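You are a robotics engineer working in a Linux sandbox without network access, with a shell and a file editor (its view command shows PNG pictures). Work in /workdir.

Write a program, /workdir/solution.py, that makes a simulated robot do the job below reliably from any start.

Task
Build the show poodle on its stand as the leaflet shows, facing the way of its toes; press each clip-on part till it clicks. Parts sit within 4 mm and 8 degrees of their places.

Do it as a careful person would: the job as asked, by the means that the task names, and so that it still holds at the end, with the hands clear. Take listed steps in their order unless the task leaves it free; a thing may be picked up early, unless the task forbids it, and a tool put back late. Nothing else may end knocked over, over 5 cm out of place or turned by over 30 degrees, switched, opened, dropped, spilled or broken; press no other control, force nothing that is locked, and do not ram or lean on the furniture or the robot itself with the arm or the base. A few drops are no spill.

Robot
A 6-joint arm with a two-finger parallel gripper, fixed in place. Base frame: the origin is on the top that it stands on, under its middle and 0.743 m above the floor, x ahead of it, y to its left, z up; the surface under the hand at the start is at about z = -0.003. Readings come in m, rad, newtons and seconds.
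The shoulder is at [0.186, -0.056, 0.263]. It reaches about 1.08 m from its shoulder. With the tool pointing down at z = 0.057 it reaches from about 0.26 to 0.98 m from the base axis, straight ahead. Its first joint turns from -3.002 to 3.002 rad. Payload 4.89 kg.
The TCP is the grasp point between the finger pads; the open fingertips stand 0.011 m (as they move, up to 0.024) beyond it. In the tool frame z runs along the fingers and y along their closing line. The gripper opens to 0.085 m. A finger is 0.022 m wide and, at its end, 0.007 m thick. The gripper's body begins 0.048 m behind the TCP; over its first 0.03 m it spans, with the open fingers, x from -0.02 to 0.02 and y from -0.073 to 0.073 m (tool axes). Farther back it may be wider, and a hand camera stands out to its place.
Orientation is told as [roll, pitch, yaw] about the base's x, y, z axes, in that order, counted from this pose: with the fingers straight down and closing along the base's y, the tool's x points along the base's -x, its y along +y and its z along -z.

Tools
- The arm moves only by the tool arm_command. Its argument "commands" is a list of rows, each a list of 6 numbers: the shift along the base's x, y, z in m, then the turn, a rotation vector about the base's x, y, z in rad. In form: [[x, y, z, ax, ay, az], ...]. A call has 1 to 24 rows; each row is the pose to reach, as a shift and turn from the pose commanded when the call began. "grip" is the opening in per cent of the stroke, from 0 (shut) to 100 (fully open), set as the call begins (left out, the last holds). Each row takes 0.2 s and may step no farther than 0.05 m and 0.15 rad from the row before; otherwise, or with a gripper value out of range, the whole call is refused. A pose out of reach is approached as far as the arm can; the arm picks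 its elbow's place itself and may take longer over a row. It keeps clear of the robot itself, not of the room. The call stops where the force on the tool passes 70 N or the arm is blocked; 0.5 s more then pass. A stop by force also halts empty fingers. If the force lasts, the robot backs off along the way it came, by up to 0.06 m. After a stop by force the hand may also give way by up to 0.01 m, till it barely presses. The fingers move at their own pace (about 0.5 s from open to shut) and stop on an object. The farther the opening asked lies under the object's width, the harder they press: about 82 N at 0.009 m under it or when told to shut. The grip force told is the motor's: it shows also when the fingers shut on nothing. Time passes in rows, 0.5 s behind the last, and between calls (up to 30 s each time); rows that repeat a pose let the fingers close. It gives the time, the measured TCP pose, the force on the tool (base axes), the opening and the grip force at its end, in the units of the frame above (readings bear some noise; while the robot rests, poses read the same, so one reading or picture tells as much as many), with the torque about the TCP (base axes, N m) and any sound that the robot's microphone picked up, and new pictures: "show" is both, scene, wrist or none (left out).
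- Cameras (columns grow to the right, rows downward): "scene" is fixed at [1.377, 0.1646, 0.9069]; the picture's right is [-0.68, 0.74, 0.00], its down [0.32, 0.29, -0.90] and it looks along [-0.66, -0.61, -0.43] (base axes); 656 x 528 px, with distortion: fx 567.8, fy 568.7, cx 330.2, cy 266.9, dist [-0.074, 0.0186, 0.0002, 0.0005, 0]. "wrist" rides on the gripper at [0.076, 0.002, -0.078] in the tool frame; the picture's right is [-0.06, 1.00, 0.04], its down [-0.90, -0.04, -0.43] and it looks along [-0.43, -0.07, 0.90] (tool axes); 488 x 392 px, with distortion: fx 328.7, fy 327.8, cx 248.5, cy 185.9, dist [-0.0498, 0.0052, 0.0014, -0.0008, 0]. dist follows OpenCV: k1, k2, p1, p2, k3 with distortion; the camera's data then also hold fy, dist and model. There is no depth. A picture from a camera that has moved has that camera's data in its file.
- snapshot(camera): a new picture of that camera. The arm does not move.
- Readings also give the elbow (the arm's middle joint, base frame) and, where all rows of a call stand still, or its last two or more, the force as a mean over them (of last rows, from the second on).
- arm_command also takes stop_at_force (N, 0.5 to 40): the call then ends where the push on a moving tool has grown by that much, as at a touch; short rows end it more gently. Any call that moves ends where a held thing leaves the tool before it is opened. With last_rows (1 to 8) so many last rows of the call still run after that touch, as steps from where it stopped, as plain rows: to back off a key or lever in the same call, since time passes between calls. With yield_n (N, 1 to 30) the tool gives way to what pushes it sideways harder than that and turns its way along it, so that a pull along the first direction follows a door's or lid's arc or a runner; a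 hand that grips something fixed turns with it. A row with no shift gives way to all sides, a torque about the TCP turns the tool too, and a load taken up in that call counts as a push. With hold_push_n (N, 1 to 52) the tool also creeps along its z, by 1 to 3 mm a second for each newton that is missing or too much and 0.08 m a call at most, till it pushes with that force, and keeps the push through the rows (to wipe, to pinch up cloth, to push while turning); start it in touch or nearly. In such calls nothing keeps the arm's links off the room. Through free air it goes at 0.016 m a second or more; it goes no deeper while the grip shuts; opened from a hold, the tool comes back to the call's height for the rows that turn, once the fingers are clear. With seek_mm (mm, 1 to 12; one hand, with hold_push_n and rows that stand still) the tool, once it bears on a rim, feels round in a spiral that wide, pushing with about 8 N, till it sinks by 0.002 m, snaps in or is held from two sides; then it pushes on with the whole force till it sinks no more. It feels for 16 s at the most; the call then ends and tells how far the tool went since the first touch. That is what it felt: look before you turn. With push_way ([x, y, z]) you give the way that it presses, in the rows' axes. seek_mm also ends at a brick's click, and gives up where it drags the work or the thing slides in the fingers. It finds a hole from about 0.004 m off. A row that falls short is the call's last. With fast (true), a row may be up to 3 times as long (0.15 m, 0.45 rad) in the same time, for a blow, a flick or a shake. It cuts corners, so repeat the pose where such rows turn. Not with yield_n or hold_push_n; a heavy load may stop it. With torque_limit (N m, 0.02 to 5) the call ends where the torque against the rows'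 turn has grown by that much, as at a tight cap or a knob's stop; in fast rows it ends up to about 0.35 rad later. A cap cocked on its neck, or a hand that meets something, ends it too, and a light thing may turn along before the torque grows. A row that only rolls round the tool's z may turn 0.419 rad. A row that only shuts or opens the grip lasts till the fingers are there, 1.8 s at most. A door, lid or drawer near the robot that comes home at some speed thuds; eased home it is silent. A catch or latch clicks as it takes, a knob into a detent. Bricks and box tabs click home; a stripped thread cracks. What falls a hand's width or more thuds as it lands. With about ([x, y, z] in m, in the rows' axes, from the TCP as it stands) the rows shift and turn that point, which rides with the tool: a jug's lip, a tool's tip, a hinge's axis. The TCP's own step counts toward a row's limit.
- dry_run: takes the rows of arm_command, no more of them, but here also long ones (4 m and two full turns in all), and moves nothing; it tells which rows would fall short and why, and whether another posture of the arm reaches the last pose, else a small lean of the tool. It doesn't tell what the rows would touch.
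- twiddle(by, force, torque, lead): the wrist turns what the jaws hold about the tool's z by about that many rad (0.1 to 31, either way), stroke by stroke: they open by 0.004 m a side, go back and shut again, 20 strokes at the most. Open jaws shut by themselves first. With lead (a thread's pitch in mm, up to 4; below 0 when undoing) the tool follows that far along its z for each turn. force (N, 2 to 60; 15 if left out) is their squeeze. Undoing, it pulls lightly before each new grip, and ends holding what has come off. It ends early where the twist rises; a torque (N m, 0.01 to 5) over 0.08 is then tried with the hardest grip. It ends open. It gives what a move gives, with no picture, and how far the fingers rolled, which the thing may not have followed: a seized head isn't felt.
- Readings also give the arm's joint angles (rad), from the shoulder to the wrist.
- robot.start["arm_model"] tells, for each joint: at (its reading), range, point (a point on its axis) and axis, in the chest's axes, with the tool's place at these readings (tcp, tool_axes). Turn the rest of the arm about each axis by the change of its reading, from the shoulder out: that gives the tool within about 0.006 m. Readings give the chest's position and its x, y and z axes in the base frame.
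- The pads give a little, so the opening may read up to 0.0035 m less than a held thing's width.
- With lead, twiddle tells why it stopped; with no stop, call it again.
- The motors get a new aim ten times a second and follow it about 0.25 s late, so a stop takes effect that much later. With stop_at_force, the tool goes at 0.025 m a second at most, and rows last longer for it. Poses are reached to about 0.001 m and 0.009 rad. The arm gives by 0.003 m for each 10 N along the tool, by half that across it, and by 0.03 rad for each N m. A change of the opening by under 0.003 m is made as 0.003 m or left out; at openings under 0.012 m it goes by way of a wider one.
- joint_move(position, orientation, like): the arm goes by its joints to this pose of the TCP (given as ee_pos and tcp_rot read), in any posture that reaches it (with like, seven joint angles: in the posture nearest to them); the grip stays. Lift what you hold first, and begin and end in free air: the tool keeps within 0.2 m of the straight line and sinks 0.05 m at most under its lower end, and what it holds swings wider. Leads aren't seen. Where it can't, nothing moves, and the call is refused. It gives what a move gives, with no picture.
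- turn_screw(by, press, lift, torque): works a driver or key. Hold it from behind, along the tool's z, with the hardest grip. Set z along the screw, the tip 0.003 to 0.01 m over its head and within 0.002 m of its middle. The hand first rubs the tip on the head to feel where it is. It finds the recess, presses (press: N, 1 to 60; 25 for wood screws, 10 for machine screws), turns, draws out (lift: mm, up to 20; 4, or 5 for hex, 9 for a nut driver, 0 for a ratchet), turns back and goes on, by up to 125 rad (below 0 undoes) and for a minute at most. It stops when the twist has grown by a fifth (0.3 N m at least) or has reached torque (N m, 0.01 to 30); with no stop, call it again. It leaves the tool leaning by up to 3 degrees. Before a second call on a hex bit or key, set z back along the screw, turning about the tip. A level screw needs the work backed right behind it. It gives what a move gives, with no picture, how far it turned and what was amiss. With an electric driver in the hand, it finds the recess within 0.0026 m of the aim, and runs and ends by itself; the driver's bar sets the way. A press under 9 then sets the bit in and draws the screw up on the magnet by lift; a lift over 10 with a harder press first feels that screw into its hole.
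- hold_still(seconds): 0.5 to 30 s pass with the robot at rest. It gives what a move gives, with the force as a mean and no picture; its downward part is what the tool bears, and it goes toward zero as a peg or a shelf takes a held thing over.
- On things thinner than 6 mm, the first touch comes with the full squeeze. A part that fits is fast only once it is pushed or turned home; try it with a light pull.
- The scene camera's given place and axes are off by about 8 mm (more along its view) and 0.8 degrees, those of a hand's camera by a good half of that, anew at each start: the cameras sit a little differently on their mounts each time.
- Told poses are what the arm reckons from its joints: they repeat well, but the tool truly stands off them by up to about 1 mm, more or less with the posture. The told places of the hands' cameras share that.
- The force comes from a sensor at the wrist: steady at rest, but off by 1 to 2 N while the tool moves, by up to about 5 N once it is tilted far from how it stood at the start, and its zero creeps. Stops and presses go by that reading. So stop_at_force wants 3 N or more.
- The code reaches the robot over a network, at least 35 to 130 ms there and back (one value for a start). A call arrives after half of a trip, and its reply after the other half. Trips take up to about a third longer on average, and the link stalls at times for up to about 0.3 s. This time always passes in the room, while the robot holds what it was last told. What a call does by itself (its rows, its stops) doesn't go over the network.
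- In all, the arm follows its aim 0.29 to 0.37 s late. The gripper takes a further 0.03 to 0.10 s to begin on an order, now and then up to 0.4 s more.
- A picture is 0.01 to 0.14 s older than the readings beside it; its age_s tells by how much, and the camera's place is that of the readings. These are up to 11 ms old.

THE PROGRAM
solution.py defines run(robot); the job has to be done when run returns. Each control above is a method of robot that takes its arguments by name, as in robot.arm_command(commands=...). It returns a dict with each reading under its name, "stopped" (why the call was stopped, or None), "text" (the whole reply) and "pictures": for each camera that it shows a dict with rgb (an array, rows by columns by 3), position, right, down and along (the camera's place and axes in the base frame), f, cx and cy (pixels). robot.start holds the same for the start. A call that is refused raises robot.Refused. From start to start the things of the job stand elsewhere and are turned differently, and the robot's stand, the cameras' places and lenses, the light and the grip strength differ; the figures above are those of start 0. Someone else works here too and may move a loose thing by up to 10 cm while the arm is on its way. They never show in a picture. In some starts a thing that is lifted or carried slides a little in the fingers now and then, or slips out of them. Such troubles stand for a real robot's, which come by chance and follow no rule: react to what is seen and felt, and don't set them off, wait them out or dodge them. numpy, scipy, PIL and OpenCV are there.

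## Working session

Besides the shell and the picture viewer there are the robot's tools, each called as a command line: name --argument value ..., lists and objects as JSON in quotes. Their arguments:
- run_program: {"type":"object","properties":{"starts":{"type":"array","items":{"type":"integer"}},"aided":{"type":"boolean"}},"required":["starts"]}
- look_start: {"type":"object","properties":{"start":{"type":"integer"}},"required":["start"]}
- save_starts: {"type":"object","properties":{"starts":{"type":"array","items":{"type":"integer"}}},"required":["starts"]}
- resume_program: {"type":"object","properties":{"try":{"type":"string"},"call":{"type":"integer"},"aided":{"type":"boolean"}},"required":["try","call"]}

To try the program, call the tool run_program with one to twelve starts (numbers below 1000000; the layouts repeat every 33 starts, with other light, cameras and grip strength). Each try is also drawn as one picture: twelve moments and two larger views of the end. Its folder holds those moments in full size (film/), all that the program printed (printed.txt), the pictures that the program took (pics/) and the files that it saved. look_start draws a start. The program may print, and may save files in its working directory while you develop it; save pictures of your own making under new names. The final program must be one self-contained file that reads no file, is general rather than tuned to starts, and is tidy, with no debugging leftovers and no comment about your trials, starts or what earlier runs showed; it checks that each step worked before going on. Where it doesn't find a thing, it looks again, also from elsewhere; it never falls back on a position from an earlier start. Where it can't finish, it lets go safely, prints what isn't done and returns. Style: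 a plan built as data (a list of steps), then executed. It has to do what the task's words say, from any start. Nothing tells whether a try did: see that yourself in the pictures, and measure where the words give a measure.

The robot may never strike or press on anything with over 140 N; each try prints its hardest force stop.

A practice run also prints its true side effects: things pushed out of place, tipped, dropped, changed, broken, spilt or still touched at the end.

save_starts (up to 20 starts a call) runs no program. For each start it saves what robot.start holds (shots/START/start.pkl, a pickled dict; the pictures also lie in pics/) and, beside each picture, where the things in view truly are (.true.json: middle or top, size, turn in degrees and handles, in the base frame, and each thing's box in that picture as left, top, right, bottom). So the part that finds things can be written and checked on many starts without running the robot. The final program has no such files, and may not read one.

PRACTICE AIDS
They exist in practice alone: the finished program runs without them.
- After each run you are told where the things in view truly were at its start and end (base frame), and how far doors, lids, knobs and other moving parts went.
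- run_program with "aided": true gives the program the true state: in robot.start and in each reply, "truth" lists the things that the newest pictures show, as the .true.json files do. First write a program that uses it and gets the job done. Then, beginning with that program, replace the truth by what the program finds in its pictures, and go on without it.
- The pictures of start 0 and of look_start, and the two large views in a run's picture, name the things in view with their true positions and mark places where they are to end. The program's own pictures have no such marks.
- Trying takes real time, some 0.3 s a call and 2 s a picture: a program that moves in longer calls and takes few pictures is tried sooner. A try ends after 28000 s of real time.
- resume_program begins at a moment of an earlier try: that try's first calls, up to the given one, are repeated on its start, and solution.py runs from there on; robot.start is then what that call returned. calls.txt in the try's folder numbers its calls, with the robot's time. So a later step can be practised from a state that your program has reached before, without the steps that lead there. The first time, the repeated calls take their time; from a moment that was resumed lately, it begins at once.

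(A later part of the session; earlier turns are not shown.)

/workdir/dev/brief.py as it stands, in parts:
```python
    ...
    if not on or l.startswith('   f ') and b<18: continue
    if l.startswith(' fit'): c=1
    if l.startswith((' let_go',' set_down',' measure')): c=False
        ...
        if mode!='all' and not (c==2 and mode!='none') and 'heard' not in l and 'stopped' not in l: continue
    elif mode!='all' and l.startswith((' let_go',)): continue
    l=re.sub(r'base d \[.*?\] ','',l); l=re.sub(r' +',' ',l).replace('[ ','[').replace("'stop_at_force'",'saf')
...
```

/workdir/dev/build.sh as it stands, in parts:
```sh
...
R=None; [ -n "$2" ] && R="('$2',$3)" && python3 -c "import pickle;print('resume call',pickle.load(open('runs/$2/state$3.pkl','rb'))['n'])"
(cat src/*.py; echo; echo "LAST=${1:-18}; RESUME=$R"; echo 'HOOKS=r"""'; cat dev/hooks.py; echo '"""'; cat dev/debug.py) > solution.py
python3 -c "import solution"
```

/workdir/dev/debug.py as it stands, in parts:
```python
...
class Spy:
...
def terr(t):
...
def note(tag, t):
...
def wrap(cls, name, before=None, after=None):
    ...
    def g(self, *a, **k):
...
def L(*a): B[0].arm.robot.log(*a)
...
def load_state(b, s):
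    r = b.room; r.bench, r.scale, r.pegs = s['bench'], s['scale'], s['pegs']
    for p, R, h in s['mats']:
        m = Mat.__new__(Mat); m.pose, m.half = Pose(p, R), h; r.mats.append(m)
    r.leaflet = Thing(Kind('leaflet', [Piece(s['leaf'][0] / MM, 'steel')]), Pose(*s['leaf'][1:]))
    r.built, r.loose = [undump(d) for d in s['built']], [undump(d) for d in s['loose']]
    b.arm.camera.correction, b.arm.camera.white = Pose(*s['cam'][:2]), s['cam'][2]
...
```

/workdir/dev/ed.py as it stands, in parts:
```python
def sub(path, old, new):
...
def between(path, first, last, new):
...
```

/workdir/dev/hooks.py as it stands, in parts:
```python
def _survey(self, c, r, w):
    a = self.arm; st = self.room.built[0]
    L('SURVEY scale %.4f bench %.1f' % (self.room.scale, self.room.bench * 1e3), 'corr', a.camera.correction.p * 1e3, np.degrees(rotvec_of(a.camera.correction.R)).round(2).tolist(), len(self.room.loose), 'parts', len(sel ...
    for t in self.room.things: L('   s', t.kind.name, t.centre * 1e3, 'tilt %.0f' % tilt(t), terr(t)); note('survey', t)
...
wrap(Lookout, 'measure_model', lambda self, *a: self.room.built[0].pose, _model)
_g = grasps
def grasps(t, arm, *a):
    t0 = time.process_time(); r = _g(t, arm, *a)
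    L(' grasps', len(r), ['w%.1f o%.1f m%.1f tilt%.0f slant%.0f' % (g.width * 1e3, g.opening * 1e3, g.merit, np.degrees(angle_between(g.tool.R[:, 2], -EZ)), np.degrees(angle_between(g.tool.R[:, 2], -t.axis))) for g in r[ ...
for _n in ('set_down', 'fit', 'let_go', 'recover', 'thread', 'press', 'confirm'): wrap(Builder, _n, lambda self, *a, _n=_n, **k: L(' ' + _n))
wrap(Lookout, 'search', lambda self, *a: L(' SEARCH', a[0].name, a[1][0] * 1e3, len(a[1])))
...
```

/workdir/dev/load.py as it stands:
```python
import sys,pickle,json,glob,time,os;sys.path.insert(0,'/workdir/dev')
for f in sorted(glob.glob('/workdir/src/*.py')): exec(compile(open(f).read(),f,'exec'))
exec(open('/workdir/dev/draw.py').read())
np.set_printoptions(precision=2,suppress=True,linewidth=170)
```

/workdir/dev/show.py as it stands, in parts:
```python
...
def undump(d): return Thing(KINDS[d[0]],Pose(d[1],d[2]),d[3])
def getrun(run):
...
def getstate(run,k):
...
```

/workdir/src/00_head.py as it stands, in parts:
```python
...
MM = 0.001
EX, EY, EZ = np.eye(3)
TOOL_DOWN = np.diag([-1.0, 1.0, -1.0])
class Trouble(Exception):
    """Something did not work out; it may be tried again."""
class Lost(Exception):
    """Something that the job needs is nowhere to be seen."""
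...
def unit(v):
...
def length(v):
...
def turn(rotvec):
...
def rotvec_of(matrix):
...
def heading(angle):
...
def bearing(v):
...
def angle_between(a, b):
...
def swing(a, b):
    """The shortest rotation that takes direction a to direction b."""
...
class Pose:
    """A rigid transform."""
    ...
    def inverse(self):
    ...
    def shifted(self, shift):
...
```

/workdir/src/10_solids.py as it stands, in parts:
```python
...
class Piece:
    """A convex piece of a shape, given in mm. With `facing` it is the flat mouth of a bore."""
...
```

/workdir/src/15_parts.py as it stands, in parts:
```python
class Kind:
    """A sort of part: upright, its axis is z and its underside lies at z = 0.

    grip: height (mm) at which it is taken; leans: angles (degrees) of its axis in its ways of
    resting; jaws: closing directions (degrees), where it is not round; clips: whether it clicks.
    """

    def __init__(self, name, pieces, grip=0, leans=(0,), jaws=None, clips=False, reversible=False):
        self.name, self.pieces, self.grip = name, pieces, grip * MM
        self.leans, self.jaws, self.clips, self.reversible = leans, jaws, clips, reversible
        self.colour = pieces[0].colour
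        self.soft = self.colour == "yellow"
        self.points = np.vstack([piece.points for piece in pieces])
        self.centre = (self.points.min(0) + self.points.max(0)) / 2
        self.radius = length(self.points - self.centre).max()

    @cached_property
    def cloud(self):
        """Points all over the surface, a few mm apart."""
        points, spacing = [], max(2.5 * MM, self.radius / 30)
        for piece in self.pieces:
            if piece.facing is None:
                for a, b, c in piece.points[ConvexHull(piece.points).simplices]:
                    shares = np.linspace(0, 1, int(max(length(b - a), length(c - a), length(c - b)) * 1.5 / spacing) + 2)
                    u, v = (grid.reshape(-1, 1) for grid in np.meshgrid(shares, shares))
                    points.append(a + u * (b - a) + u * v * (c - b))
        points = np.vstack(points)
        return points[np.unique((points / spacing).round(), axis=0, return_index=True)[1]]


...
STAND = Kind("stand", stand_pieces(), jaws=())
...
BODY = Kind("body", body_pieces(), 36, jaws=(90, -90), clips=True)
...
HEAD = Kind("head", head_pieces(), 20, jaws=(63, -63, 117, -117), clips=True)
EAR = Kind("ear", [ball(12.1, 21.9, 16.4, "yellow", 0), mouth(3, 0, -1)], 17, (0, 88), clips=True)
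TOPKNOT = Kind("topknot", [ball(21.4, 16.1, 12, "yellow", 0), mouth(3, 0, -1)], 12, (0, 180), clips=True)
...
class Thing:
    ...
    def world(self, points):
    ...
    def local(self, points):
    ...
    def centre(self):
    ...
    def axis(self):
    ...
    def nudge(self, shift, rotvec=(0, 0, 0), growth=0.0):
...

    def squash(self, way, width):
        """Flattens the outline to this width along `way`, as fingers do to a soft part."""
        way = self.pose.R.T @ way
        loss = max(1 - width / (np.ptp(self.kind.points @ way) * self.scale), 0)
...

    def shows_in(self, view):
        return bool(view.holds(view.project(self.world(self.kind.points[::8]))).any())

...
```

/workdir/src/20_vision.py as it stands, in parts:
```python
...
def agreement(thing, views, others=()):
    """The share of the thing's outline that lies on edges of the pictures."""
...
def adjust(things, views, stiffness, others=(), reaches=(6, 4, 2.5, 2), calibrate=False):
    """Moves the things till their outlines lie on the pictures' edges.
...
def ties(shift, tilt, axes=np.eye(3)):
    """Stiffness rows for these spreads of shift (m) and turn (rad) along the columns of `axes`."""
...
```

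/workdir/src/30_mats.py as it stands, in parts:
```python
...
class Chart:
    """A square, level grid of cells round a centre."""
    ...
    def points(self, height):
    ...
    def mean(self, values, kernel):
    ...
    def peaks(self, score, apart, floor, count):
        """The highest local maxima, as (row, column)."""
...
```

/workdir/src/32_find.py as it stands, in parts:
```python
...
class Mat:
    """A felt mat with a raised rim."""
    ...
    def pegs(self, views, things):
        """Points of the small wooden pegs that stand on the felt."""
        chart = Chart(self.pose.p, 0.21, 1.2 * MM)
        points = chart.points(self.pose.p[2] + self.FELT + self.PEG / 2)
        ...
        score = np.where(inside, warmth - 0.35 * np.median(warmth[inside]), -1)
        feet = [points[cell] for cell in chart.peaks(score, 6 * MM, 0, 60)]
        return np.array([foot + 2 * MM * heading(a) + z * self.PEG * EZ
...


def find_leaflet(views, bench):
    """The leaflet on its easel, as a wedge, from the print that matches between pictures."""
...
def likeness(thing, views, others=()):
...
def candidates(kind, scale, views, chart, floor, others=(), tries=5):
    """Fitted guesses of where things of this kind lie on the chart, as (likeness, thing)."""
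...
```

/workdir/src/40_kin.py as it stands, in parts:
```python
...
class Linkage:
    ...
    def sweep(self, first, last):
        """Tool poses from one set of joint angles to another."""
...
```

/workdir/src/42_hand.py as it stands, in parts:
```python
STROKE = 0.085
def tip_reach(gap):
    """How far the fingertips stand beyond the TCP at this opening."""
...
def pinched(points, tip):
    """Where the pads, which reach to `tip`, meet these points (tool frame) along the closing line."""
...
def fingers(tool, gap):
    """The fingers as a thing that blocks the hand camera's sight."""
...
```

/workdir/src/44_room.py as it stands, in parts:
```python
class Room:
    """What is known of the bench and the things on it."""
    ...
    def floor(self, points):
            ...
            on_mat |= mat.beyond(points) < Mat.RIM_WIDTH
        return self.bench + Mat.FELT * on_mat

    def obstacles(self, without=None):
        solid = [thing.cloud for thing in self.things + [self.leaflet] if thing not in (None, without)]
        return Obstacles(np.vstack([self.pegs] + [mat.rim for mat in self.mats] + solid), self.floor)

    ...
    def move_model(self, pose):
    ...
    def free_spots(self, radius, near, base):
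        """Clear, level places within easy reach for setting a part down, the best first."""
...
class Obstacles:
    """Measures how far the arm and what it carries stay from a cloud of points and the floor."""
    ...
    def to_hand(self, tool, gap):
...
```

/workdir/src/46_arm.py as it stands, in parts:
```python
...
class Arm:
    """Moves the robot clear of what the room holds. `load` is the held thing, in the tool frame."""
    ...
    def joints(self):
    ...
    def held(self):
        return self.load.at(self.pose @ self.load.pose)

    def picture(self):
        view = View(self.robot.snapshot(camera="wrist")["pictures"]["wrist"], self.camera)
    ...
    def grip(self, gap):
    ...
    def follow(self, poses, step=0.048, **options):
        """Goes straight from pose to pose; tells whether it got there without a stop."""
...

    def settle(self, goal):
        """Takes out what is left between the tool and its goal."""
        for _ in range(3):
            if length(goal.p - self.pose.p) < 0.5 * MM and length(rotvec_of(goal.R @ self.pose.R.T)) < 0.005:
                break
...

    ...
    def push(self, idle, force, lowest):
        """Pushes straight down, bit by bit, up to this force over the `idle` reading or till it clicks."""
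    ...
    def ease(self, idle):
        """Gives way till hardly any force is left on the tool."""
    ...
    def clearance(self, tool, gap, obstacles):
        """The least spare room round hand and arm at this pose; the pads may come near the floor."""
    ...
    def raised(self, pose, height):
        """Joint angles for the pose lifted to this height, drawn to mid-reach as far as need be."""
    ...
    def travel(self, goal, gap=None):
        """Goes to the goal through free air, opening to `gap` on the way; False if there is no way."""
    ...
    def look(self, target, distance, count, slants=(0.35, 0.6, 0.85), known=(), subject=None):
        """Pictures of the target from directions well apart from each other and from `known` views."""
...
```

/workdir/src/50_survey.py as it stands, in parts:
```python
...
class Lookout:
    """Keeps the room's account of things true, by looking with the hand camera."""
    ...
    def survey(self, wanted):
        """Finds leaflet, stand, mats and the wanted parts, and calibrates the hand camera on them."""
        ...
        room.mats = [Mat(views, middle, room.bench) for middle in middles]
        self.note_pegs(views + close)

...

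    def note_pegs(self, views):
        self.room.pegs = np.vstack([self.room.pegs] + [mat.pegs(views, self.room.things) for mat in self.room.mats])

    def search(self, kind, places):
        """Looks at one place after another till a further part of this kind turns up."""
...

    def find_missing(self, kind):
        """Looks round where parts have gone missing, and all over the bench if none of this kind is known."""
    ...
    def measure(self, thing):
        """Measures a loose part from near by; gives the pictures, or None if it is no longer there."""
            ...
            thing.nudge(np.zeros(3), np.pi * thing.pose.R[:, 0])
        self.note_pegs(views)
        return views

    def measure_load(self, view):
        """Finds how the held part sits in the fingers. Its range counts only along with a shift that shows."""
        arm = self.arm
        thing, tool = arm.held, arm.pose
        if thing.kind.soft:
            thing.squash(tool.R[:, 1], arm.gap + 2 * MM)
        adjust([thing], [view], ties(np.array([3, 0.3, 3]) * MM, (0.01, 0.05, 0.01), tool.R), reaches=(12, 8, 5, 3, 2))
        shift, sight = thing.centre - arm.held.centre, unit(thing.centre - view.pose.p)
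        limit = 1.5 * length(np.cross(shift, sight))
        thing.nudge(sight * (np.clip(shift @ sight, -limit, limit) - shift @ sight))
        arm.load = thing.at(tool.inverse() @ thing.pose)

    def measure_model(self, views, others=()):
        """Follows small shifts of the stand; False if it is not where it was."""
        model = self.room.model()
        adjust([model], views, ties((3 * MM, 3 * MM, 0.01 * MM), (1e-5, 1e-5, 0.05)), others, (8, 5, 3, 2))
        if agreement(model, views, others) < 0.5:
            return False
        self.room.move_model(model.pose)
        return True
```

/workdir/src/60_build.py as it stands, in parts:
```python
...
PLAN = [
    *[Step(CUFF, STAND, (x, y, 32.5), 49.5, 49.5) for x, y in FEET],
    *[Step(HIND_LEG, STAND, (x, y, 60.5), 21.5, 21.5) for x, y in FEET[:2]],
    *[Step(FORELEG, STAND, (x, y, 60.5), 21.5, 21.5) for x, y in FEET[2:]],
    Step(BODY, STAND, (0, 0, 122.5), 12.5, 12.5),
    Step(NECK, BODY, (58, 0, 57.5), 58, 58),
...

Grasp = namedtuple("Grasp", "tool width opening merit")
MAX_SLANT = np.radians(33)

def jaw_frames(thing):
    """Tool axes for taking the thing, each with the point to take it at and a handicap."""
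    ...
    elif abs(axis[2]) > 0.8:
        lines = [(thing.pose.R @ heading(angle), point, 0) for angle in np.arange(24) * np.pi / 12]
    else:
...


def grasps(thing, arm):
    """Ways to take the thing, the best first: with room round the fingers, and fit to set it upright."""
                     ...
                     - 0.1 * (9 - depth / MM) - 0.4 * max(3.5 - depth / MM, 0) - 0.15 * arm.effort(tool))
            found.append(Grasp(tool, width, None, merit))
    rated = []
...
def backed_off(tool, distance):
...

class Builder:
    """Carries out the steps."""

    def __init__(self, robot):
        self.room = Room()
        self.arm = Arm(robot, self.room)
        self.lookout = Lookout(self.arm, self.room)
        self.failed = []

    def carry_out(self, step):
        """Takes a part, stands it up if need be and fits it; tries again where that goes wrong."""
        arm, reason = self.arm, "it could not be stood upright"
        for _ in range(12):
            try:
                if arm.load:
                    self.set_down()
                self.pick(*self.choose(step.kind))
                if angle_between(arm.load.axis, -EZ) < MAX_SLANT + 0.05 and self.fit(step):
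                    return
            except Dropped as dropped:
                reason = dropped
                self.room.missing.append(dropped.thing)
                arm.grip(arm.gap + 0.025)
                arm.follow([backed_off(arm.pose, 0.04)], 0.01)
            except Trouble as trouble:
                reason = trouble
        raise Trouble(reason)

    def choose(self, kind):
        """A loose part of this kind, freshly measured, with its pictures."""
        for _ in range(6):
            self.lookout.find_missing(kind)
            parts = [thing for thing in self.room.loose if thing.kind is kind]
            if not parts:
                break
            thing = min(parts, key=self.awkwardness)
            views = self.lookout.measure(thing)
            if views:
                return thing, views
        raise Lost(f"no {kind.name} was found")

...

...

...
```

View /tmp/a.png

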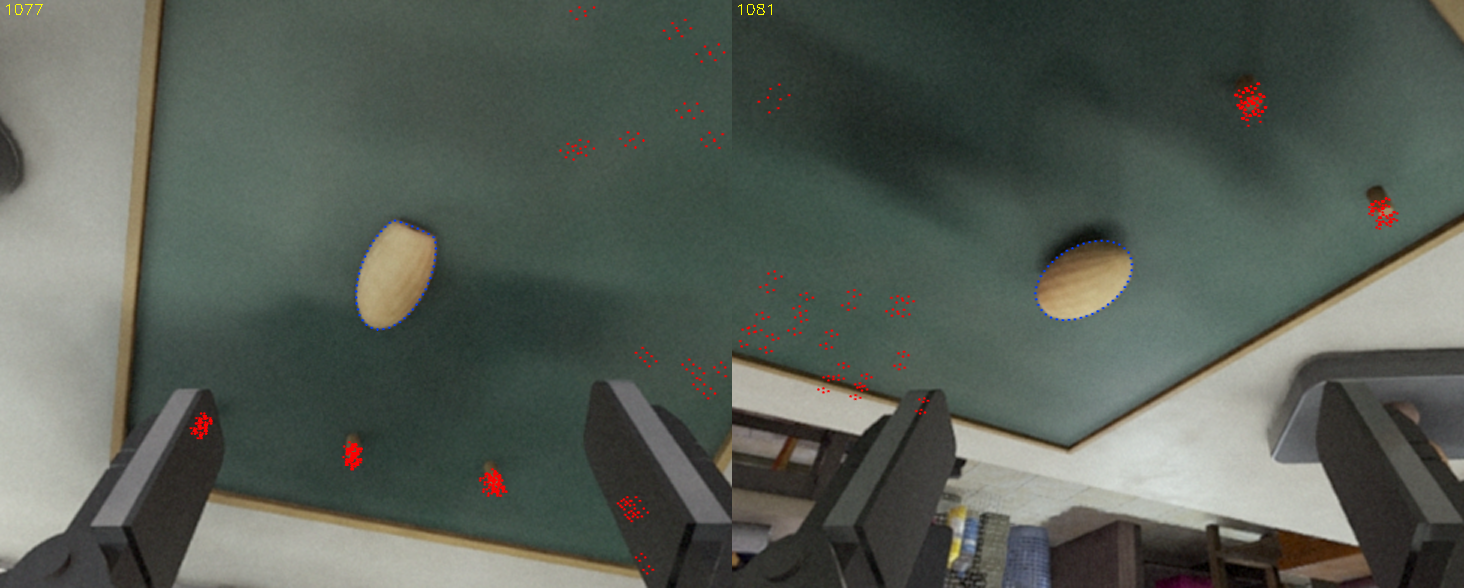

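```bash
cd /workdir && cat > /tmp/t.py <<'EOF'
__name__='x'
exec(open('/workdir/dev/show.py').read())
V,fits=getrun('012_start0')
print(getstate('012_start0','end').arm.linkage.limits)
for w in (16,17,18,19,20,21,22.5):
  E=[]
  for f in fits:
    if f[1]=='load' and f[2][0]=='ear' and f[0]<1150:
        v=V[f[0]]; t=undump(f[2]); u=min((u for u in v.truth if 'ear' in u['name']),key=lambda u:length(t.centre-u['centre']))
        t.squash(v.tool.R[:,1],w*MM)
        adjust([t],[v],ties(np.array([3,.3,3])*MM,(.01,.05,.01),v.tool.R),reaches=(12,8,5,3,2))
        E.append(np.r_[(t.centre-u['centre'])@v.tool.R*1e3,agreement(t,[v])])
  print(w,np.mean(E,0),np.std(E,0))
print([u for u in v.truth if 'ear' in u['name'] or 'pomp' in u['name'] or 'tail' in u['name'] or 'knot' in u['name']])
EOF
python3 /tmp/t.py
```

```text
[[-2.91  2.91]
 [-1.6   1.89]
 [ 0.25  2.8 ]
 [-1.09  4.7 ]
 [ 0.3   2.84]
 [-2.99  2.99]]
16 [ 4.49  0.4  -5.37  0.51] [2.21 0.54 2.67 0.09]
17 [ 5.03  0.3  -5.98  0.69] [1.93 0.34 1.84 0.14]
18 [ 3.18  0.28 -3.73  0.83] [2.   0.33 1.98 0.14]
19 [ 1.27  0.26 -1.41  0.92] [2.25 0.3  2.33 0.11]
20 [-0.64  0.23  0.89  0.95] [2.19 0.29 2.23 0.1 ]
21 [-2.14  0.23  2.72  0.95] [1.91 0.29 1.88 0.09]
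22.5 [-2.78  0.26  3.48  0.88] [1.46 0.3  1.52 0.06]
[{'name': 'poodle ear', 'centre': [0.232, -0.726, 0.041], 'size': [0.022, 0.022, 0.035], 'yaw': -112.0, 'tilt': 86, 'foot_top_z': [0.026, 0.056]}, {'name': 'poodle ear', 'centre': [0.318, -0.535, 0.225], 'size': [0.022, 0.022, 0.035], 'yaw': -16.0, 'tilt': 0, 'foot_top_z': [0.207, 0.243]}, {'name': 'topknot', 'centre': [0.445, -0.266, 0.018], 'size': [0.039, 0.039, 0.026], 'yaw': 99.0, 'tilt': 0, 'foot_top_z': [0.005, 0.031]}]
```

```bash
cd /workdir && python3 - <<'EOF'
exec(open('dev/ed.py').read())
between('src/15_parts.py','''    def squash(''','''    def shows_in''','''    def squash(self, way):
        """Flattens the outline along `way`, as the fingers do to a soft part."""
        way = self.pose.R.T @ way
        self.pieces = [Piece((piece.points - 0.12 * np.outer((piece.points - self.kind.centre) @ way, way)) / MM,
                             piece.colour, piece.facing) for piece in self.kind.pieces]

''')
sub('src/46_arm.py','''        return self.load.at(self.pose @ self.load.pose)

''','''        thing = self.load.at(self.pose @ self.load.pose)
        if thing.kind.soft:
            thing.squash(self.pose.R[:, 1])
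        return thing

''')
sub('src/15_parts.py','''    grip: height (mm) at which it is taken; leans: angles (degrees) of its axis in its ways of
    resting; jaws: closing directions (degrees), where it is not round; clips: whether it clicks.
    """

    def __init__(self, name, pieces, grip=0, leans=(0,), jaws=None, clips=False, reversible=False):
        self.name, self.pieces, self.grip = name, pieces, grip * MM''','''    grip: height (mm) at which it is taken; aside: how far (mm) off the pads' middle; leans: angles
    (degrees) of its axis in its ways of resting; jaws: closing directions (degrees), where it is not
    round; clips: whether it clicks; reversible: whether it is alike at both ends.
    """

    def __init__(self, name, pieces, grip=0, leans=(0,), aside=0, jaws=None, clips=False, reversible=False):
        self.name, self.pieces, self.grip, self.aside = name, pieces, grip * MM, aside * MM''')
sub('src/15_parts.py','17, (0, 88), clips=True)','18, (0, 88), aside=4, clips=True)')
between('src/50_survey.py','''    def note_pegs''','''    def search(''','''    def note_pegs(self, views, near, radius):
        """Renews what is known of the mats' pegs round a place; an upright part may hide one."""
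        room = self.room
        hidden = [thing.pose.p for thing in room.loose if thing.axis[2] > 0.98 and radius == np.inf]
        feet = np.vstack([mat.pegs(views, room.things) for mat in room.mats] + hidden)
        room.pegs = np.vstack([room.pegs[length(room.pegs - near) > radius], feet[length(feet - near) <= radius]])

''')
sub('src/50_survey.py','self.note_pegs(views + close)','self.note_pegs(views + close, stand.centre, np.inf)')
sub('src/50_survey.py','self.note_pegs(views)','self.note_pegs(views, thing.centre, thing.kind.radius + 0.025)')
sub('src/32_find.py','''        """Points of the small wooden pegs that stand on the felt."""''','''        """The feet of the small wooden pegs that stand on the felt."""''')
between('src/32_find.py','''        feet = [points[cell]''','''def find_leaflet''','''        return np.reshape([points[cell] - self.PEG / 2 * EZ for cell in chart.peaks(score, 6 * MM, 0, 60)], (-1, 3))


''')
sub('src/44_room.py','''        return Obstacles(np.vstack([self.pegs] + [mat''','''        solid += [self.pegs + 2 * MM * heading(angle) + share * Mat.PEG * EZ for angle in np.arange(4) * np.pi / 2 for share in (0.5, 1)]
        return Obstacles(np.vstack([mat''')
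sub('src/44_room.py','''        return self.bench + Mat.FELT * on_mat
''','''        height = Mat.FELT * on_mat
        if self.built:
            plate = STAND.pieces[0].points.max(0)
            height = np.where(np.all(np.abs(self.built[0].local(points)[..., :2]) < plate[:2], -1), plate[2] * self.scale, height)
        return self.bench + height
''')
between('src/50_survey.py','''    def measure_load''',None,'''    def measure_load(self, view):
        """Finds how the held part sits in the fingers. Its range counts only along with a shift that shows."""
        arm, tool = self.arm, self.arm.pose
        thing, score = arm.held, 0
        for slide, pivot in [(0, 0), (5, 0), (10, 0), (0, 0.2), (0, -0.2), (5, 0.2), (5, -0.2), (15, 0)]:
            guess = arm.held
            guess.nudge(slide * MM * unit(tool.R[:, 1] * tool.R[2, 1] - EZ), pivot * tool.R[:, 1])
            adjust([guess], [view], ties(np.array([3, 0.3, 3]) * MM, (0.01, 0.04, 0.01), tool.R), reaches=(12, 8, 5, 3, 2))
            if agreement(guess, [view]) > score + 0.1:
                thing, score = guess, agreement(guess, [view])
            if score > 0.7:
                break
        shift, sight = thing.centre - arm.held.centre, unit(thing.centre - view.pose.p)
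        limit = 1.5 * length(np.cross(shift, sight))
        thing.nudge(sight * (np.clip(shift @ sight, -limit, limit) - shift @ sight))
        arm.load = thing.at(tool.inverse() @ thing.pose)

    def measure_model(self, views, others=()):
        """Follows small shifts of the stand; False if it is not where it was."""
        model = self.room.model()
        adjust([model], views, ties((3 * MM, 3 * MM, 0.01 * MM), (1e-5, 1e-5, 0.05)), others, (8, 5, 3, 2))
        if agreement(model, views, others) < 0.5:
            return False
        self.room.move_model(model.pose)
        return True

    def find_model(self):
        """Finds the stand again after it has been moved."""
        room, model = self.room, self.room.model()
        views = self.arm.look(model.centre, 0.36, 4, (0.3, 0.6, 0.85))
        guesses = [model] + [model.at(Pose(np.r_[stand.pose.p[:2], room.bench], turn(EZ * bearing(stand.pose.R[:, 0]))))
                             for _, stand in candidates(STAND, room.scale, views, Chart(model.pose.p, 0.3, 2 * MM), room.bench)]
        for guess in guesses:
            adjust([guess], views, ties((0.01, 0.01, 0.01 * MM), (1e-5, 1e-5, 0.3)), reaches=(12, 8, 5, 3, 2))
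        best = max(guesses, key=lambda guess: agreement(guess, views))
        if agreement(best, views) < 0.55:
            raise Lost("the stand was not found again")
        room.move_model(best.pose)

    def measure_seated(self, thing, lifts=(0,)):
        """The part as it is seen on the model, at its pose or lifted from it; None if it is not there."""
        others = [other for other in self.room.things if other is not thing]
        views, guesses = [], []
        for count in (2, 2):
            views += self.arm.look(thing.centre, 0.14 + thing.kind.radius, count, (0.6, 0.85, 1.1), views, thing)
            for lift in lifts if views else ():
                guess = thing.at(thing.pose.shifted(lift * EZ))
                adjust([guess], views, ties(4 * MM, (0.01, 0.01, 0.1)), others, (6, 4, 2.5, 2))
                guesses.append((likeness(guess, views, others), guess))
                if guesses[-1][0] > 0.7:
                    return guess
        score, guess = max(guesses, key=lambda entry: entry[0], default=(0, None))
        return guess if score > 0.5 else None


''')
between('src/60_build.py','Grasp = namedtuple','def jaw_frames','''Grasp = namedtuple("Grasp", "merit tool width opening direct")
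MAX_SLANT = np.radians(33)  # between the fingers and a part's axis, for fitting it
CLIP_FORCE = 58.0


''')
sub('src/60_build.py','''        lines = [(thing.pose.R @ heading(angle), point, 0) for angle in np.arange(24) * np.pi / 12]''','''        lines = [(line, point + kind.aside * np.cross(line, axis), 0)
                 for line in (thing.pose.R @ heading(angle) for angle in np.arange(24) * np.pi / 12)]''')
sub('src/60_build.py','found.append(Grasp(tool, width, None, merit))','found.append(Grasp(merit, tool, width, None, stages == 0))')
between('src/60_build.py','class Builder',None,'''class Builder:
    """Carries out the steps."""

    def __init__(self, robot):
        self.room = Room()
        self.arm = Arm(robot, self.room)
        self.lookout = Lookout(self.arm, self.room)
        self.failed_grasps, self.unclicked = [], []

    def carry_out(self, step):
        """Takes a part, stands it up if need be, fits it and checks it; tries again where that goes wrong."""
        arm, reason = self.arm, "it could not be brought to its place"
        for _ in range(12):
            clicks = arm.clicks
            try:
                try:
                    if arm.load:
                        self.set_down()
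                    self.pick(step, *self.choose(step.kind))
                    thing = self.fit(step)
                except Dropped as dropped:
                    reason, thing = dropped, dropped.thing
                    arm.grip(arm.gap + 0.03)
                    arm.follow([backed_off(arm.pose, 0.05)], 0.01)
                if thing and self.confirm(step, thing, clicks):
                    return
            except Trouble as trouble:
                reason = trouble
        raise Trouble(f"{step.kind.name}: {reason}")

    def choose(self, kind):
        """A loose part of this kind, freshly measured, with its pictures."""
        for _ in range(6):
            self.lookout.find_missing(kind)
            parts = [thing for thing in self.room.loose if thing.kind is kind]
            if not parts:
                break
            thing = min(parts, key=self.awkwardness)
            views = self.lookout.measure(thing)
            if views:
                return thing, views
        raise Lost(f"no {kind.name} was found")

    def awkwardness(self, thing):
        space = self.room.obstacles(thing).tree.query(thing.cloud)[0].min()
        return length(thing.centre) - 10 * min(space, 0.03) - (thing.axis[2] > 0.9) - 10 * thing.centre[2]

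    def best_grasps(self, step, thing):
        """The grasps in order of merit; those that failed before, or do not allow the fit, drop back."""
        options = [grasp._replace(merit=grasp.merit - 10 * sum(
            length(tool.p - grasp.tool.p) < 5 * MM and np.abs(np.diag(tool.R.T @ grasp.tool.R)).min() > 0.96
            for tool in self.failed_grasps)) for grasp in grasps(thing, self.arm)[:150]]
        while options:
            options.sort(key=lambda grasp: grasp.merit)
            grasp = options.pop()
            if grasp.direct and not self.seatings(step, thing.at(grasp.tool.inverse() @ thing.pose), grasp.width, 12):
                options.append(grasp._replace(merit=grasp.merit - 5, direct=False))
            else:
                yield grasp

    def pick(self, step, thing, views):
        arm = self.arm
        for grasp in itertools.islice(self.best_grasps(step, thing), 60):
            rise = max(-grasp.tool.inverse()(thing.cloud)[:, 2].min() + tip_reach(grasp.opening), 0)
            ready = backed_off(grasp.tool, min(rise, 0.045) + 0.012)
            if arm.travel(ready, grasp.opening):
                break
        else:
            raise Trouble("there is no way to take it")
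        view, seen = arm.picture(), thing.at(thing.pose)
        others = [other for other in self.room.things if other is not thing]
        adjust([seen], views + [view], ties(2 * MM, 0.03), others, (4, 2.5, 2))
        if agreement(seen, [view], others) < 0.45:
            raise Trouble("it has moved")
        goal = grasp.tool.shifted(seen.centre - thing.centre)
        thing.pose = seen.pose
        if not self.close_on(thing, grasp, goal):
            self.failed_grasps.append(goal)
            arm.grip(grasp.opening)
            arm.follow([ready], 0.01)
            raise Trouble("the fingers did not get hold of it")
        self.room.loose.remove(thing)
        arm.load = thing.at(arm.pose.inverse() @ thing.pose)
        arm.load.nudge(-EY * np.mean(pinched(arm.load.cloud, tip_reach(arm.gap))))
        arm.follow([arm.pose.shifted(0.016 * EZ)], 0.006)
        arm.follow(arm.linkage.sweep(arm.joints, arm.raised(arm.pose, arm.pose.p[2] + 0.02)), 0.015)
        self.lookout.measure_load(arm.picture())

    def close_on(self, thing, grasp, goal):
        """Brings the open fingers round the part and shuts them; tells whether they hold it."""
        arm = self.arm
        if not arm.feel_to(goal, 0.004, 6):
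            return False
        arm.settle(goal, 0.8 * MM)
        arm.grip(grasp.width - 0.011)
        return -4 < (grasp.width - arm.gap) / MM < (11 if thing.kind.soft else 6) and arm.reading["grasp_force"] > 5

    def let_go(self, opening):
        """Opens the fingers and draws the hand back from the part; gives the part."""
        arm = self.arm
        thing, arm.load = arm.load.at(arm.held.pose), None
        arm.grip(opening)
        arm.follow([backed_off(arm.pose, 0.048)], 0.01)
        return thing

    def placings(self, load, gap, poses, rise):
        """Those of a held part's poses that leave room for the hand: (pose, opening), the best first."""
        arm, obstacles, rated = self.arm, self.room.obstacles(), []
        opening = min(max(gap, np.ptp(pinched(load.cloud, tip_reach(gap)))) + 0.01, STROKE)
        for pose in poses:
            tool = pose @ load.pose.inverse()
            effort = max(arm.effort(tool), arm.effort(tool.shifted(rise * EZ)), arm.effort(backed_off(tool, 0.05)))
            spare = min(obstacles.to_hand(tool, gap), 8 * MM) if effort < np.inf else 0
            for at in (tool, tool.shifted(rise * EZ), backed_off(tool, 0.03)):
                if spare > 0:
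                    spare = min(spare, arm.clearance(at, opening, obstacles))
            if spare > 0:
                rated.append((spare / MM - 0.4 * effort, pose, opening))
        return [entry[1:] for entry in sorted(rated, key=lambda entry: -entry[0])]

    def seatings(self, step, load, gap, turns):
        yaws = [0] if step.kind.jaws else np.arange(turns) * 2 * np.pi / turns
        seat = self.seat(step) @ Pose(R=np.eye(3) if step.kind.jaws else turn(-EZ * bearing(load.pose.R[1])))
        return self.placings(load, gap, [seat @ Pose(R=turn(yaw * EZ)) for yaw in yaws], step.clear * MM * load.scale + 0.015)

    def resting_places(self):
        """Where the held part can be put down, upright if the grasp allows: (pose, opening, upright).

        A long part is laid across the arm's reach, where the wrist can take it either way round.
        """
        arm, load = self.arm, self.arm.load
        level = unit(np.cross(load.axis, EY)) if abs(load.axis[1]) < 0.7 else EZ
        for lean in np.radians(load.kind.leans):
            up = np.cos(lean) * load.axis - np.sin(lean) * level * np.sign(level[2])
            rest = load.at(Pose(R=swing(up, EZ) @ load.pose.R))
            rest.nudge(-np.r_[rest.centre[:2], rest.cloud[:, 2].min()])
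            for spot in self.room.free_spots(length(rest.cloud[:, :2]).max(), arm.pose.p, arm.linkage.base):
                poses = [Pose(spot, turn(yaw * EZ)) @ rest.pose for yaw in np.arange(16) * np.pi / 8]
                outward = heading(bearing(spot - arm.linkage.base))
                poses = [pose for pose in poses if abs(pose.R[:, 0 if load.kind.jaws else 2] @ outward) < 0.6]
                for pose, opening in self.placings(load, arm.gap, poses, 0.025)[:3]:
                    yield pose, opening, lean == 0

    def set_down(self):
        """Puts the held part on a free spot."""
        arm = self.arm
        for pose, opening, upright in self.resting_places():
            above = pose.shifted(0.025 * EZ) @ arm.load.pose.inverse()
            if arm.travel(above):
                self.lookout.measure_load(arm.picture())
                tool = self.tool_for(pose) if upright else pose @ arm.load.pose.inverse()
                if arm.feel_to(tool.shifted(4 * MM * EZ), 0.004, 5):
                    arm.follow([tool.shifted(-1.5 * MM * EZ)], 0.001, stop_at_force=3)
                    self.room.loose.append(self.let_go(opening))
                    return
                arm.follow([above], 0.01)
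        raise Trouble("there is no place to put it down")

    def tool_for(self, seat):
        """The tool pose that brings the held part to the seat; a round part keeps its turn."""
        held = self.arm.held
        R = seat.R if held.kind.jaws else swing(held.axis, seat.R[:, 2]) @ held.pose.R
        return Pose(seat.p, R) @ self.arm.load.pose.inverse()

    def seat(self, step):
        carrier = next(thing for thing in self.room.built if thing.kind is step.carrier)
        return Pose(carrier.world(np.array(step.seat) * MM), carrier.pose.R)

    def fit(self, step):
        """Sets the held part on its pin, pushes it home and gives it; None if this grasp does not allow that."""
        arm = self.arm
        if angle_between(arm.load.axis, -EZ) > MAX_SLANT + 0.1:
            return None
        clear = step.clear * MM * self.room.scale + 0.015
        for pose, opening in self.seatings(step, arm.load, arm.gap, 36)[:8]:
            if arm.travel(pose.shifted(clear * EZ) @ arm.load.pose.inverse()):
                break
        else:
            return None
        for _ in range(3):
            home = self.align(step)
            idle = arm.force
            if self.thread(step, home, idle):
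                arm.push(idle, CLIP_FORCE if step.kind.clips else 3, home.p[2] - 0.007)
                arm.ease(idle)
                return self.let_go(opening)
            arm.follow([arm.pose.shifted((home.p[2] + clear - arm.pose.p[2]) * EZ)], 0.005)
        raise Trouble("it would not go onto its pin")

    def align(self, step):
        """Brings the held part's bore just over its pin, by sight; gives the tool's pose for the seated part."""
        arm, entry = self.arm, step.entry * MM * self.room.scale
        for height in (entry + 0.005, entry + 0.003):
            view = arm.picture()
            self.lookout.measure_load(view)
            if not self.lookout.measure_model([view], [arm.held]):
                arm.follow([arm.pose.shifted(0.04 * EZ)], 0.01)
                self.lookout.find_model()
                raise Trouble("the stand has moved")
            home = self.tool_for(self.seat(step))
            arm.settle(home.shifted(height * EZ), 0.5 * MM)
        return home

    def thread(self, step, home, idle):
        """Slides the held part down its pin, feeling for the bore if need be; tells whether it got near its seat."""
        arm, entry = self.arm, step.entry * MM * self.room.scale
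        if not arm.feel_to(home.shifted((entry - 0.006) * EZ), 0.0015, 6):
            arm.rest(4, hold_push_n=8, seek_mm=4, push_way=[0, 0, -1])
        for _ in range(4):
            arm.ease(idle)
            above = arm.pose.p[2] - home.p[2]
            if above < 0.005:
                return True
            arm.follow([arm.pose.shifted((0.002 - above) * EZ)], 0.003, stop_at_force=12)
        return False

    def confirm(self, step, thing, clicks):
        """Looks whether the part that left the hand sits in its place, and presses it if it has not clicked."""
        room, seat = self.room, self.seat(step)
        over_seat = length((thing.pose.p - seat.p)[:2]) < 0.015
        seen = over_seat and self.lookout.measure_seated(thing.at(seat), np.arange(0, step.entry + 4, 4) * MM)
        if not seen:
            room.missing.append(thing)
            return False
        skew = length(rotvec_of(seen.pose.R @ seat.R.T)) if step.kind.jaws else angle_between(seen.axis, seat.R[:, 2])
        clicked = self.arm.clicks > clicks
        if not clicked and (length(seen.pose.p - seat.p) > (0.006 if step.kind.clips else 0.003) or skew > 0.1):
            room.loose.append(seen)
            return False
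        yaw = bearing(seen.pose.R[:, 0]) if step.kind.jaws else 0
        room.built.append(seen.at(Pose(seen.pose.p, turn(yaw * EZ)) if step.kind in CARRIERS else seat))
        if step.kind.clips and not clicked and not self.press_on(room.built[-1]):
            self.unclicked.append(step.kind.name)
        return True

    def press_on(self, thing):
        """Presses a seated part with the fingertips, astride any pin on its top; tells whether it clicked."""
        arm, obstacles = self.arm, self.room.obstacles(thing)
        gap = 0.0 if thing.kind.soft or thing.kind is BODY else 0.008
        cloud = thing.kind.cloud * thing.scale
        top = cloud[(np.abs(cloud[:, 0]) < 0.011) & (np.abs(cloud[:, 1] - gap / 2 - 0.004) < 0.004), 2].max()
        tools = [thing.pose @ Pose((top + tip_reach(gap)) * EZ, turn(yaw * EZ) @ TOOL_DOWN) for yaw in np.arange(16) * np.pi / 8]
        clicks = arm.clicks
        for tool in sorted(tools, key=lambda tool: -min(arm.clearance(tool, gap, obstacles), 0.01) + 0.001 * arm.effort(tool))[:6]:
            if arm.travel(tool.shifted(0.025 * EZ), gap):
                arm.settle(tool.shifted(0.015 * EZ), 0.5 * MM)
                idle = arm.force
                arm.follow([tool.shifted(0.002 * EZ)], 0.003, stop_at_force=6)
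                arm.push(idle, CLIP_FORCE, tool.p[2] - 0.012)
                arm.ease(idle)
                arm.follow([tool.shifted(0.04 * EZ)], 0.01)
                break
        return arm.clicks > clicks


def run(robot):
    builder = Builder(robot)
    builder.lookout.survey([step.kind for step in PLAN])
    for step in PLAN:
        builder.carry_out(step)
''')
sub('src/60_build.py',''']

Grasp =''',''']
CARRIERS = {step.carrier for step in PLAN}

Grasp =''')
sub('src/46_arm.py','''    def settle(self, goal):''','''    def feel_to(self, goal, step, force):
        """Goes gently to the goal, on past mere brushes; False if something stands in the way."""
        idle = self.force
        for _ in range(3):
            if self.follow([goal], step, stop_at_force=force) or length(goal.p - self.pose.p) < 1.5 * MM:
                return True
            if length(self.force - idle) > force:
                break
        return False

    def settle(self, goal, tolerance):''')
sub('src/46_arm.py','< 0.5 * MM and length','< tolerance and length')
sub('dev/hooks.py',"'thread', 'press', 'confirm')","'thread', 'press_on')")
sub('dev/hooks.py',"len(self.room.pegs) // 8","len(self.room.pegs)")
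sub('dev/hooks.py',"_g = grasps","""def _seated(self, c, r, t, *a):
    L(' seated', t.kind.name, *(('d', (r.pose.p - t.pose.p) * 1e3, 'rot', np.degrees(rotvec_of(r.pose.R @ t.pose.R.T)), terr(r)) if r else ('NOT SEEN',))); note('seated', r or t)
wrap(Lookout, 'measure_seated', None, _seated)
wrap(Builder, 'close_on', lambda self, t, g, goal: L(' grasp w%.1f o%.1f m%.1f tilt%.0f slant%.0f' % (g.width * 1e3, g.opening * 1e3, g.merit, np.degrees(angle_between(g.tool.R[:, 2], -EZ)), np.degrees(angle_between(g.tool.R[:, 2], -t.axis))), g.direct), lambda self, c, r, *a: L('  gap %.1f/%.0f' % (self.arm.gap * 1e3, self.arm.reading['grasp_force']), r))
_g = grasps""")
between('dev/hooks.py',"    L(' grasps'","for _n in","    if len(r) < 10: L(' GRASPS', len(r))\n    return r\n")
sub('dev/debug.py',"r.bench, r.scale, r.pegs = s['bench'], s['scale'], s['pegs']","r.bench, r.scale, r.pegs = s['bench'], s['scale'], s['pegs'] if RESUME[0] > '013' else s['pegs'][:80:8] - [.002, 0, .006]")
sub('dev/brief.py',"if l.startswith(' fit'): c=1","if l.startswith((' fit',' press_on')): c=1")
sub('dev/brief.py',"l.startswith((' let_go',))","l.startswith((' let_go',' thread'))")
EOF
dev/build.sh 18 012_start0 14
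```

```text
resume call 1074
```

resume_program --try "012_start0" --call 1074 --aided true

```text
start 0: the program ran to its end; ended at 2092 s after 273 calls; force stops 0; side effects: poodle ear0 is still touched; picture: runs/013_start0/film.png
truly, at the start (base frame, m): poodle stand middle [0.265, -0.501, 0.035], turned -64.0 degrees; ankle cuff middle [0.19, -0.93, 0.01], turned -118.0 degrees; ankle cuff middle [0.286, -0.845, 0.018], turned -71.0 degrees; ankle cuff middle [0.185, -0.82, 0.018], turned -35.0 degrees; ankle cuff middle [0.254, -0.68, 0.018], turned -95.0 degrees; poodle body middle [0.348, -0.786, 0.055], turned 0.0 degrees; poodle neck middle [0.395, -0.321, 0.024], turned -88.0 degrees; mane ring middle [0.439, -0.197, 0.015], turned -165.0 degrees; model collar middle [0.288, -0.176, 0.01], turned -2.0 degrees; foreleg middle [0.192, -0.648, 0.016], turned -112.0 degrees; foreleg middle [0.093, -0.749, 0.007], turned -102.0 degrees; hind leg middle [0.159, -0.793, 0.018], turned -61.0 degrees; hind leg middle [0.05, -0.856, 0.01], turned -46.0 degrees; poodle head middle [0.342, -0.24, 0.029], turned -20.0 degrees; poodle ear middle [0.171, -0.181, 0.008], turned -29.0 degrees; poodle ear middle [0.322, -0.319, 0.015], turned 55.0 degrees
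truly, at the end (base frame, m): poodle stand middle [0.265, -0.501, 0.035], turned -64.0 degrees; ankle cuff middle [0.226, -0.462, 0.04], turned 36.0 degrees; ankle cuff middle [0.272, -0.554, 0.04], turned -103.0 degrees; ankle cuff middle [0.302, -0.54, 0.04], turned 63.0 degrees; ankle cuff middle [0.257, -0.448, 0.04], turned -129.0 degrees; poodle body middle [0.265, -0.502, 0.165], turned -64.0 degrees; mane ring middle [0.288, -0.55, 0.175], turned 116.0 degrees; model collar middle [0.288, -0.551, 0.19], turned -36.0 degrees; foreleg middle [0.302, -0.54, 0.088], turned 2.0 degrees; hind leg middle [0.257, -0.448, 0.088], turned -14.0 degrees; poodle head middle [0.294, -0.563, 0.228], turned -65.0 degrees; poodle ear middle [0.233, -0.726, 0.052], turned -95.0 degrees; poodle ear middle [0.319, -0.536, 0.225], turned -17.0 degrees; topknot middle [0.445, -0.266, 0.018], turned 99.0 degrees; poodle tail middle [0.367, -0.186, 0.011], turned 43.0 degrees; tail pompon middle [0.266, -0.251, 0.017], turned -137.0 degrees
Traceback (most recent call last):
  File "solution.py", line 1839, in run
    real_run(spy)
    ~~~~~~~~^^^^^
  File "solution.py", line 1721, in run
    builder.carry_out(step)
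    ~~~~~~~~~~~~~~~~~^^^^^^
  File "solution.py", line 1807, in g
    r = f(self, *a, **k)
  File "solution.py", line 1490, in carry_out
    raise Trouble(f"{step.kind.name}: {reason}")
<run_path>.Trouble: ear: it could not be brought to its place
```

```bash
cd /workdir && python3 dev/brief.py 013_start0 14 18 | grep -v "^ load\|^ model" | head -120
```

```text
STEP 14 ear call 1075 t 0 cpu 0
 measure ear [230.3 -727. 15.4] moved [0.1 -3. -1. ] tilt 99 err [0.3 -0. 0.4] truetilt 100 like 1.00 views 2
 grasp w22.3 o38.3 m-7.1 tilt0 slant99 False
 gap 18.7/49 True
 fit
 set_down
 measure ear [233.5 -726.5 15.8] moved [0.6 -0.5 -0. ] tilt 86 err [0.5 -0.5 -0.2] truetilt 85 like 0.99 views 2
 grasp w22.3 o38.3 m-6.7 tilt12 slant74 False
 gap 18.7/55 True
 fit
 set_down
 measure ear [233. -726.3 15.6] moved [0.2 -1.1 -0.3] tilt 85 err [-0. -0.3 -0.4] truetilt 85 like 1.00 views 2
 grasp w22.3 o38.3 m-6.7 tilt12 slant73 False
 gap 18.7/49 True
 fit
 set_down
 measure ear [232.8 -725.9 15.9] moved [0.5 -0.3 0.3] tilt 85 err [-0.2 0.1 -0.1] truetilt 85 like 0.99 views 2
 grasp w22.3 o38.3 m-6.6 tilt12 slant73 False
 gap 18.7/55 True
 fit
 set_down
 measure ear [232.7 -726.1 15.7] moved [0.3 -0.4 0. ] tilt 86 err [-0.3 -0.1 -0.3] truetilt 85 like 1.00 views 2
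 grasp w22.3 o38.3 m-6.7 tilt12 slant73 False
 gap 18.7/49 True
 fit
 set_down
 measure ear [232.7 -725.3 15.4] moved [0.4 -0.2 0.2] tilt 85 err [-0.3 -0.3 -0.6] truetilt 85 like 0.99 views 2
 grasp w22.3 o38.3 m-6.6 tilt12 slant73 False
 gap 18.7/48 True
 fit
 set_down
 measure ear [231.8 -726.1 16. ] moved [0.6 -0.7 0.5] tilt 86 err [-0.2 -0.1 0. ] truetilt 85 like 0.97 views 2
 grasp w22.3 o38.3 m-6.7 tilt12 slant73 False
 gap 18.7/53 True
 fit
 set_down
 measure ear [230.9 -731. 15.7] moved [-2.1 -5.9 -0. ] tilt 85 err [-0.1 -0. -0.3] truetilt 85 like 0.98 views 2
 grasp w22.3 o38.3 m-6.6 tilt12 slant74 False
 gap 18.7/48 True
 fit
 set_down
 measure ear [232.7 -726.1 15.6] moved [0.3 -0.8 0.1] tilt 85 err [-0.3 -0.1 -0.4] truetilt 85 like 1.00 views 2
 grasp w22.3 o38.3 m-6.7 tilt12 slant73 False
 gap 18.7/51 True
 fit
 set_down
 measure ear [232.3 -725.3 15.5] moved [0.3 -0.1 0.3] tilt 85 err [0.3 -0.3 -0.5] truetilt 85 like 0.98 views 2
 grasp w22.3 o38.3 m-6.6 tilt12 slant73 False
 gap 18.7/52 True
 fit
 set_down
 measure ear [233. -725.1 15.8] moved [0.7 0.2 0.4] tilt 85 err [-0. -0.1 -0.2] truetilt 85 like 0.99 views 2
 grasp w22.3 o38.3 m-6.7 tilt12 slant73 False
 gap 18.7/48 True
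 fit
 set_down
 measure ear [233. -726.6 16. ] moved [0.8 -0.7 0.3] tilt 86 err [0. -0.6 0. ] truetilt 85 like 0.99 views 2
 grasp w22.3 o38.3 m-6.7 tilt12 slant74 False
 gap 18.7/49 True
 fit
 TROUBLE ear: it could not be brought to its place
Traceback (most recent call last):
 File "solution.py", line 1839, in run
 real_run(spy)
 ~~~~~~~~^^^^^
 File "solution.py", line 1721, in run
 builder.carry_out(step)
 ~~~~~~~~~~~~~~~~~^^^^^^
 File "solution.py", line 1807, in g
 r = f(self, *a, **k)
 File "solution.py", line 1490, in carry_out
 raise Trouble(f"{step.kind.name}: {reason}")
<run_path>.Trouble: ear: it could not be brought to its place

END call 1347 t 2092 cpu 40
```

```bash
cd /workdir && cat > /tmp/t.py <<'EOF'
__name__='x'
exec(open('/workdir/dev/show.py').read())
V,fits=getrun('013_start0')
f=[f for f in fits if f[1]=='measure'][3]
b=getstate('013_start0','end'); t=undump(f[2]); b.room.loose.append(t); arm=b.arm
print(t.axis, t.centre, b.room.floor(t.centre)); O=b.room.obstacles(t)
for R,point,h in jaw_frames(t):
    if h>0: continue
    for depth in (3.5e-3,):
        tool=Pose(point+R[:,2]*(depth-tip_reach(.022)),R)
        print('tilt%.0f slant%.0f cam %.2f'%(np.degrees(angle_between(R[:,2],-EZ)),np.degrees(angle_between(R[:,2],-t.axis)),R[:,0]@t.axis), arm.linkage.joints(tool) is not None, np.array(O.above(tool,.022,O.floor))*1e3, np.array(O.above(t.pose.inverse()@tool,.032,lambda p:0))*1e3, '%.1f'%(arm.clearance(tool,.038,O)*1e3))
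EOF
python3 /tmp/t.py
```

```text
[-0.92  0.38  0.08] [ 0.23 -0.73  0.02] 0.0053939365537990554
tilt0 slant85 cam 1.00 True [ 5.89 19.39] [  4.6  -34.78] 13.8
tilt12 slant97 cam 0.99 True [ 3.68 16.87] [  3.43 -82.21] 17.0
tilt12 slant73 cam 0.96 True [ 3.68 16.87] [  4.45 -11.63] 18.2
tilt22 slant107 cam 0.95 True [ 2.03 14.51] [   1.94 -129.72] 15.8
tilt22 slant63 cam 0.89 True [ 2.03 14.51] [4.7  8.39] -15.6
tilt31 slant116 cam 0.90 True [ 0.73 12.23] [   0.95 -168.92] 13.4
tilt31 slant54 cam 0.81 True [ 0.73 12.23] [ 5.22 12.87] -51.7
tilt45 slant130 cam 0.76 True [-0.86  8.54] [   0.14 -220.88] 0.8
tilt45 slant40 cam 0.65 True [-0.86  8.52] [ 6.53 16.7 ] -55.4
tilt60 slant145 cam 0.57 False [-1.89  4.61] [   0.31 -261.34] -1000.0
tilt60 slant25 cam 0.43 True [ -1.89 -27.45] [ 8.55 20.7 ] -58.4
tilt0 slant85 cam -1.00 True [ 5.89 19.39] [  4.6  -83.11] 13.8
tilt12 slant73 cam -0.96 True [ 3.68 16.87] [  4.45 -59.34] 18.2
tilt12 slant97 cam -0.99 True [ 3.68 16.87] [   3.43 -110.45] 17.0
tilt22 slant63 cam -0.89 True [ 2.03 14.51] [  4.7  -37.22] -15.6
tilt22 slant107 cam -0.95 True [ 2.03 14.51] [   1.94 -133.26] 15.8
tilt31 slant54 cam -0.81 True [ 0.73 12.23] [  5.22 -16.09] -51.7
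tilt31 slant116 cam -0.90 True [ 0.73 12.23] [   0.95 -168.92] 13.4
tilt45 slant40 cam -0.65 True [-0.86  8.54] [ 6.53 16.7 ] -55.4
tilt45 slant130 cam -0.76 True [-0.86  0.22] [   0.14 -220.88] -5.1
tilt60 slant25 cam -0.43 True [-1.89  4.61] [ 8.55 20.7 ] -58.4
tilt60 slant145 cam -0.57 False [ -1.89 -35.75] [   0.31 -261.34] -1000.0
```

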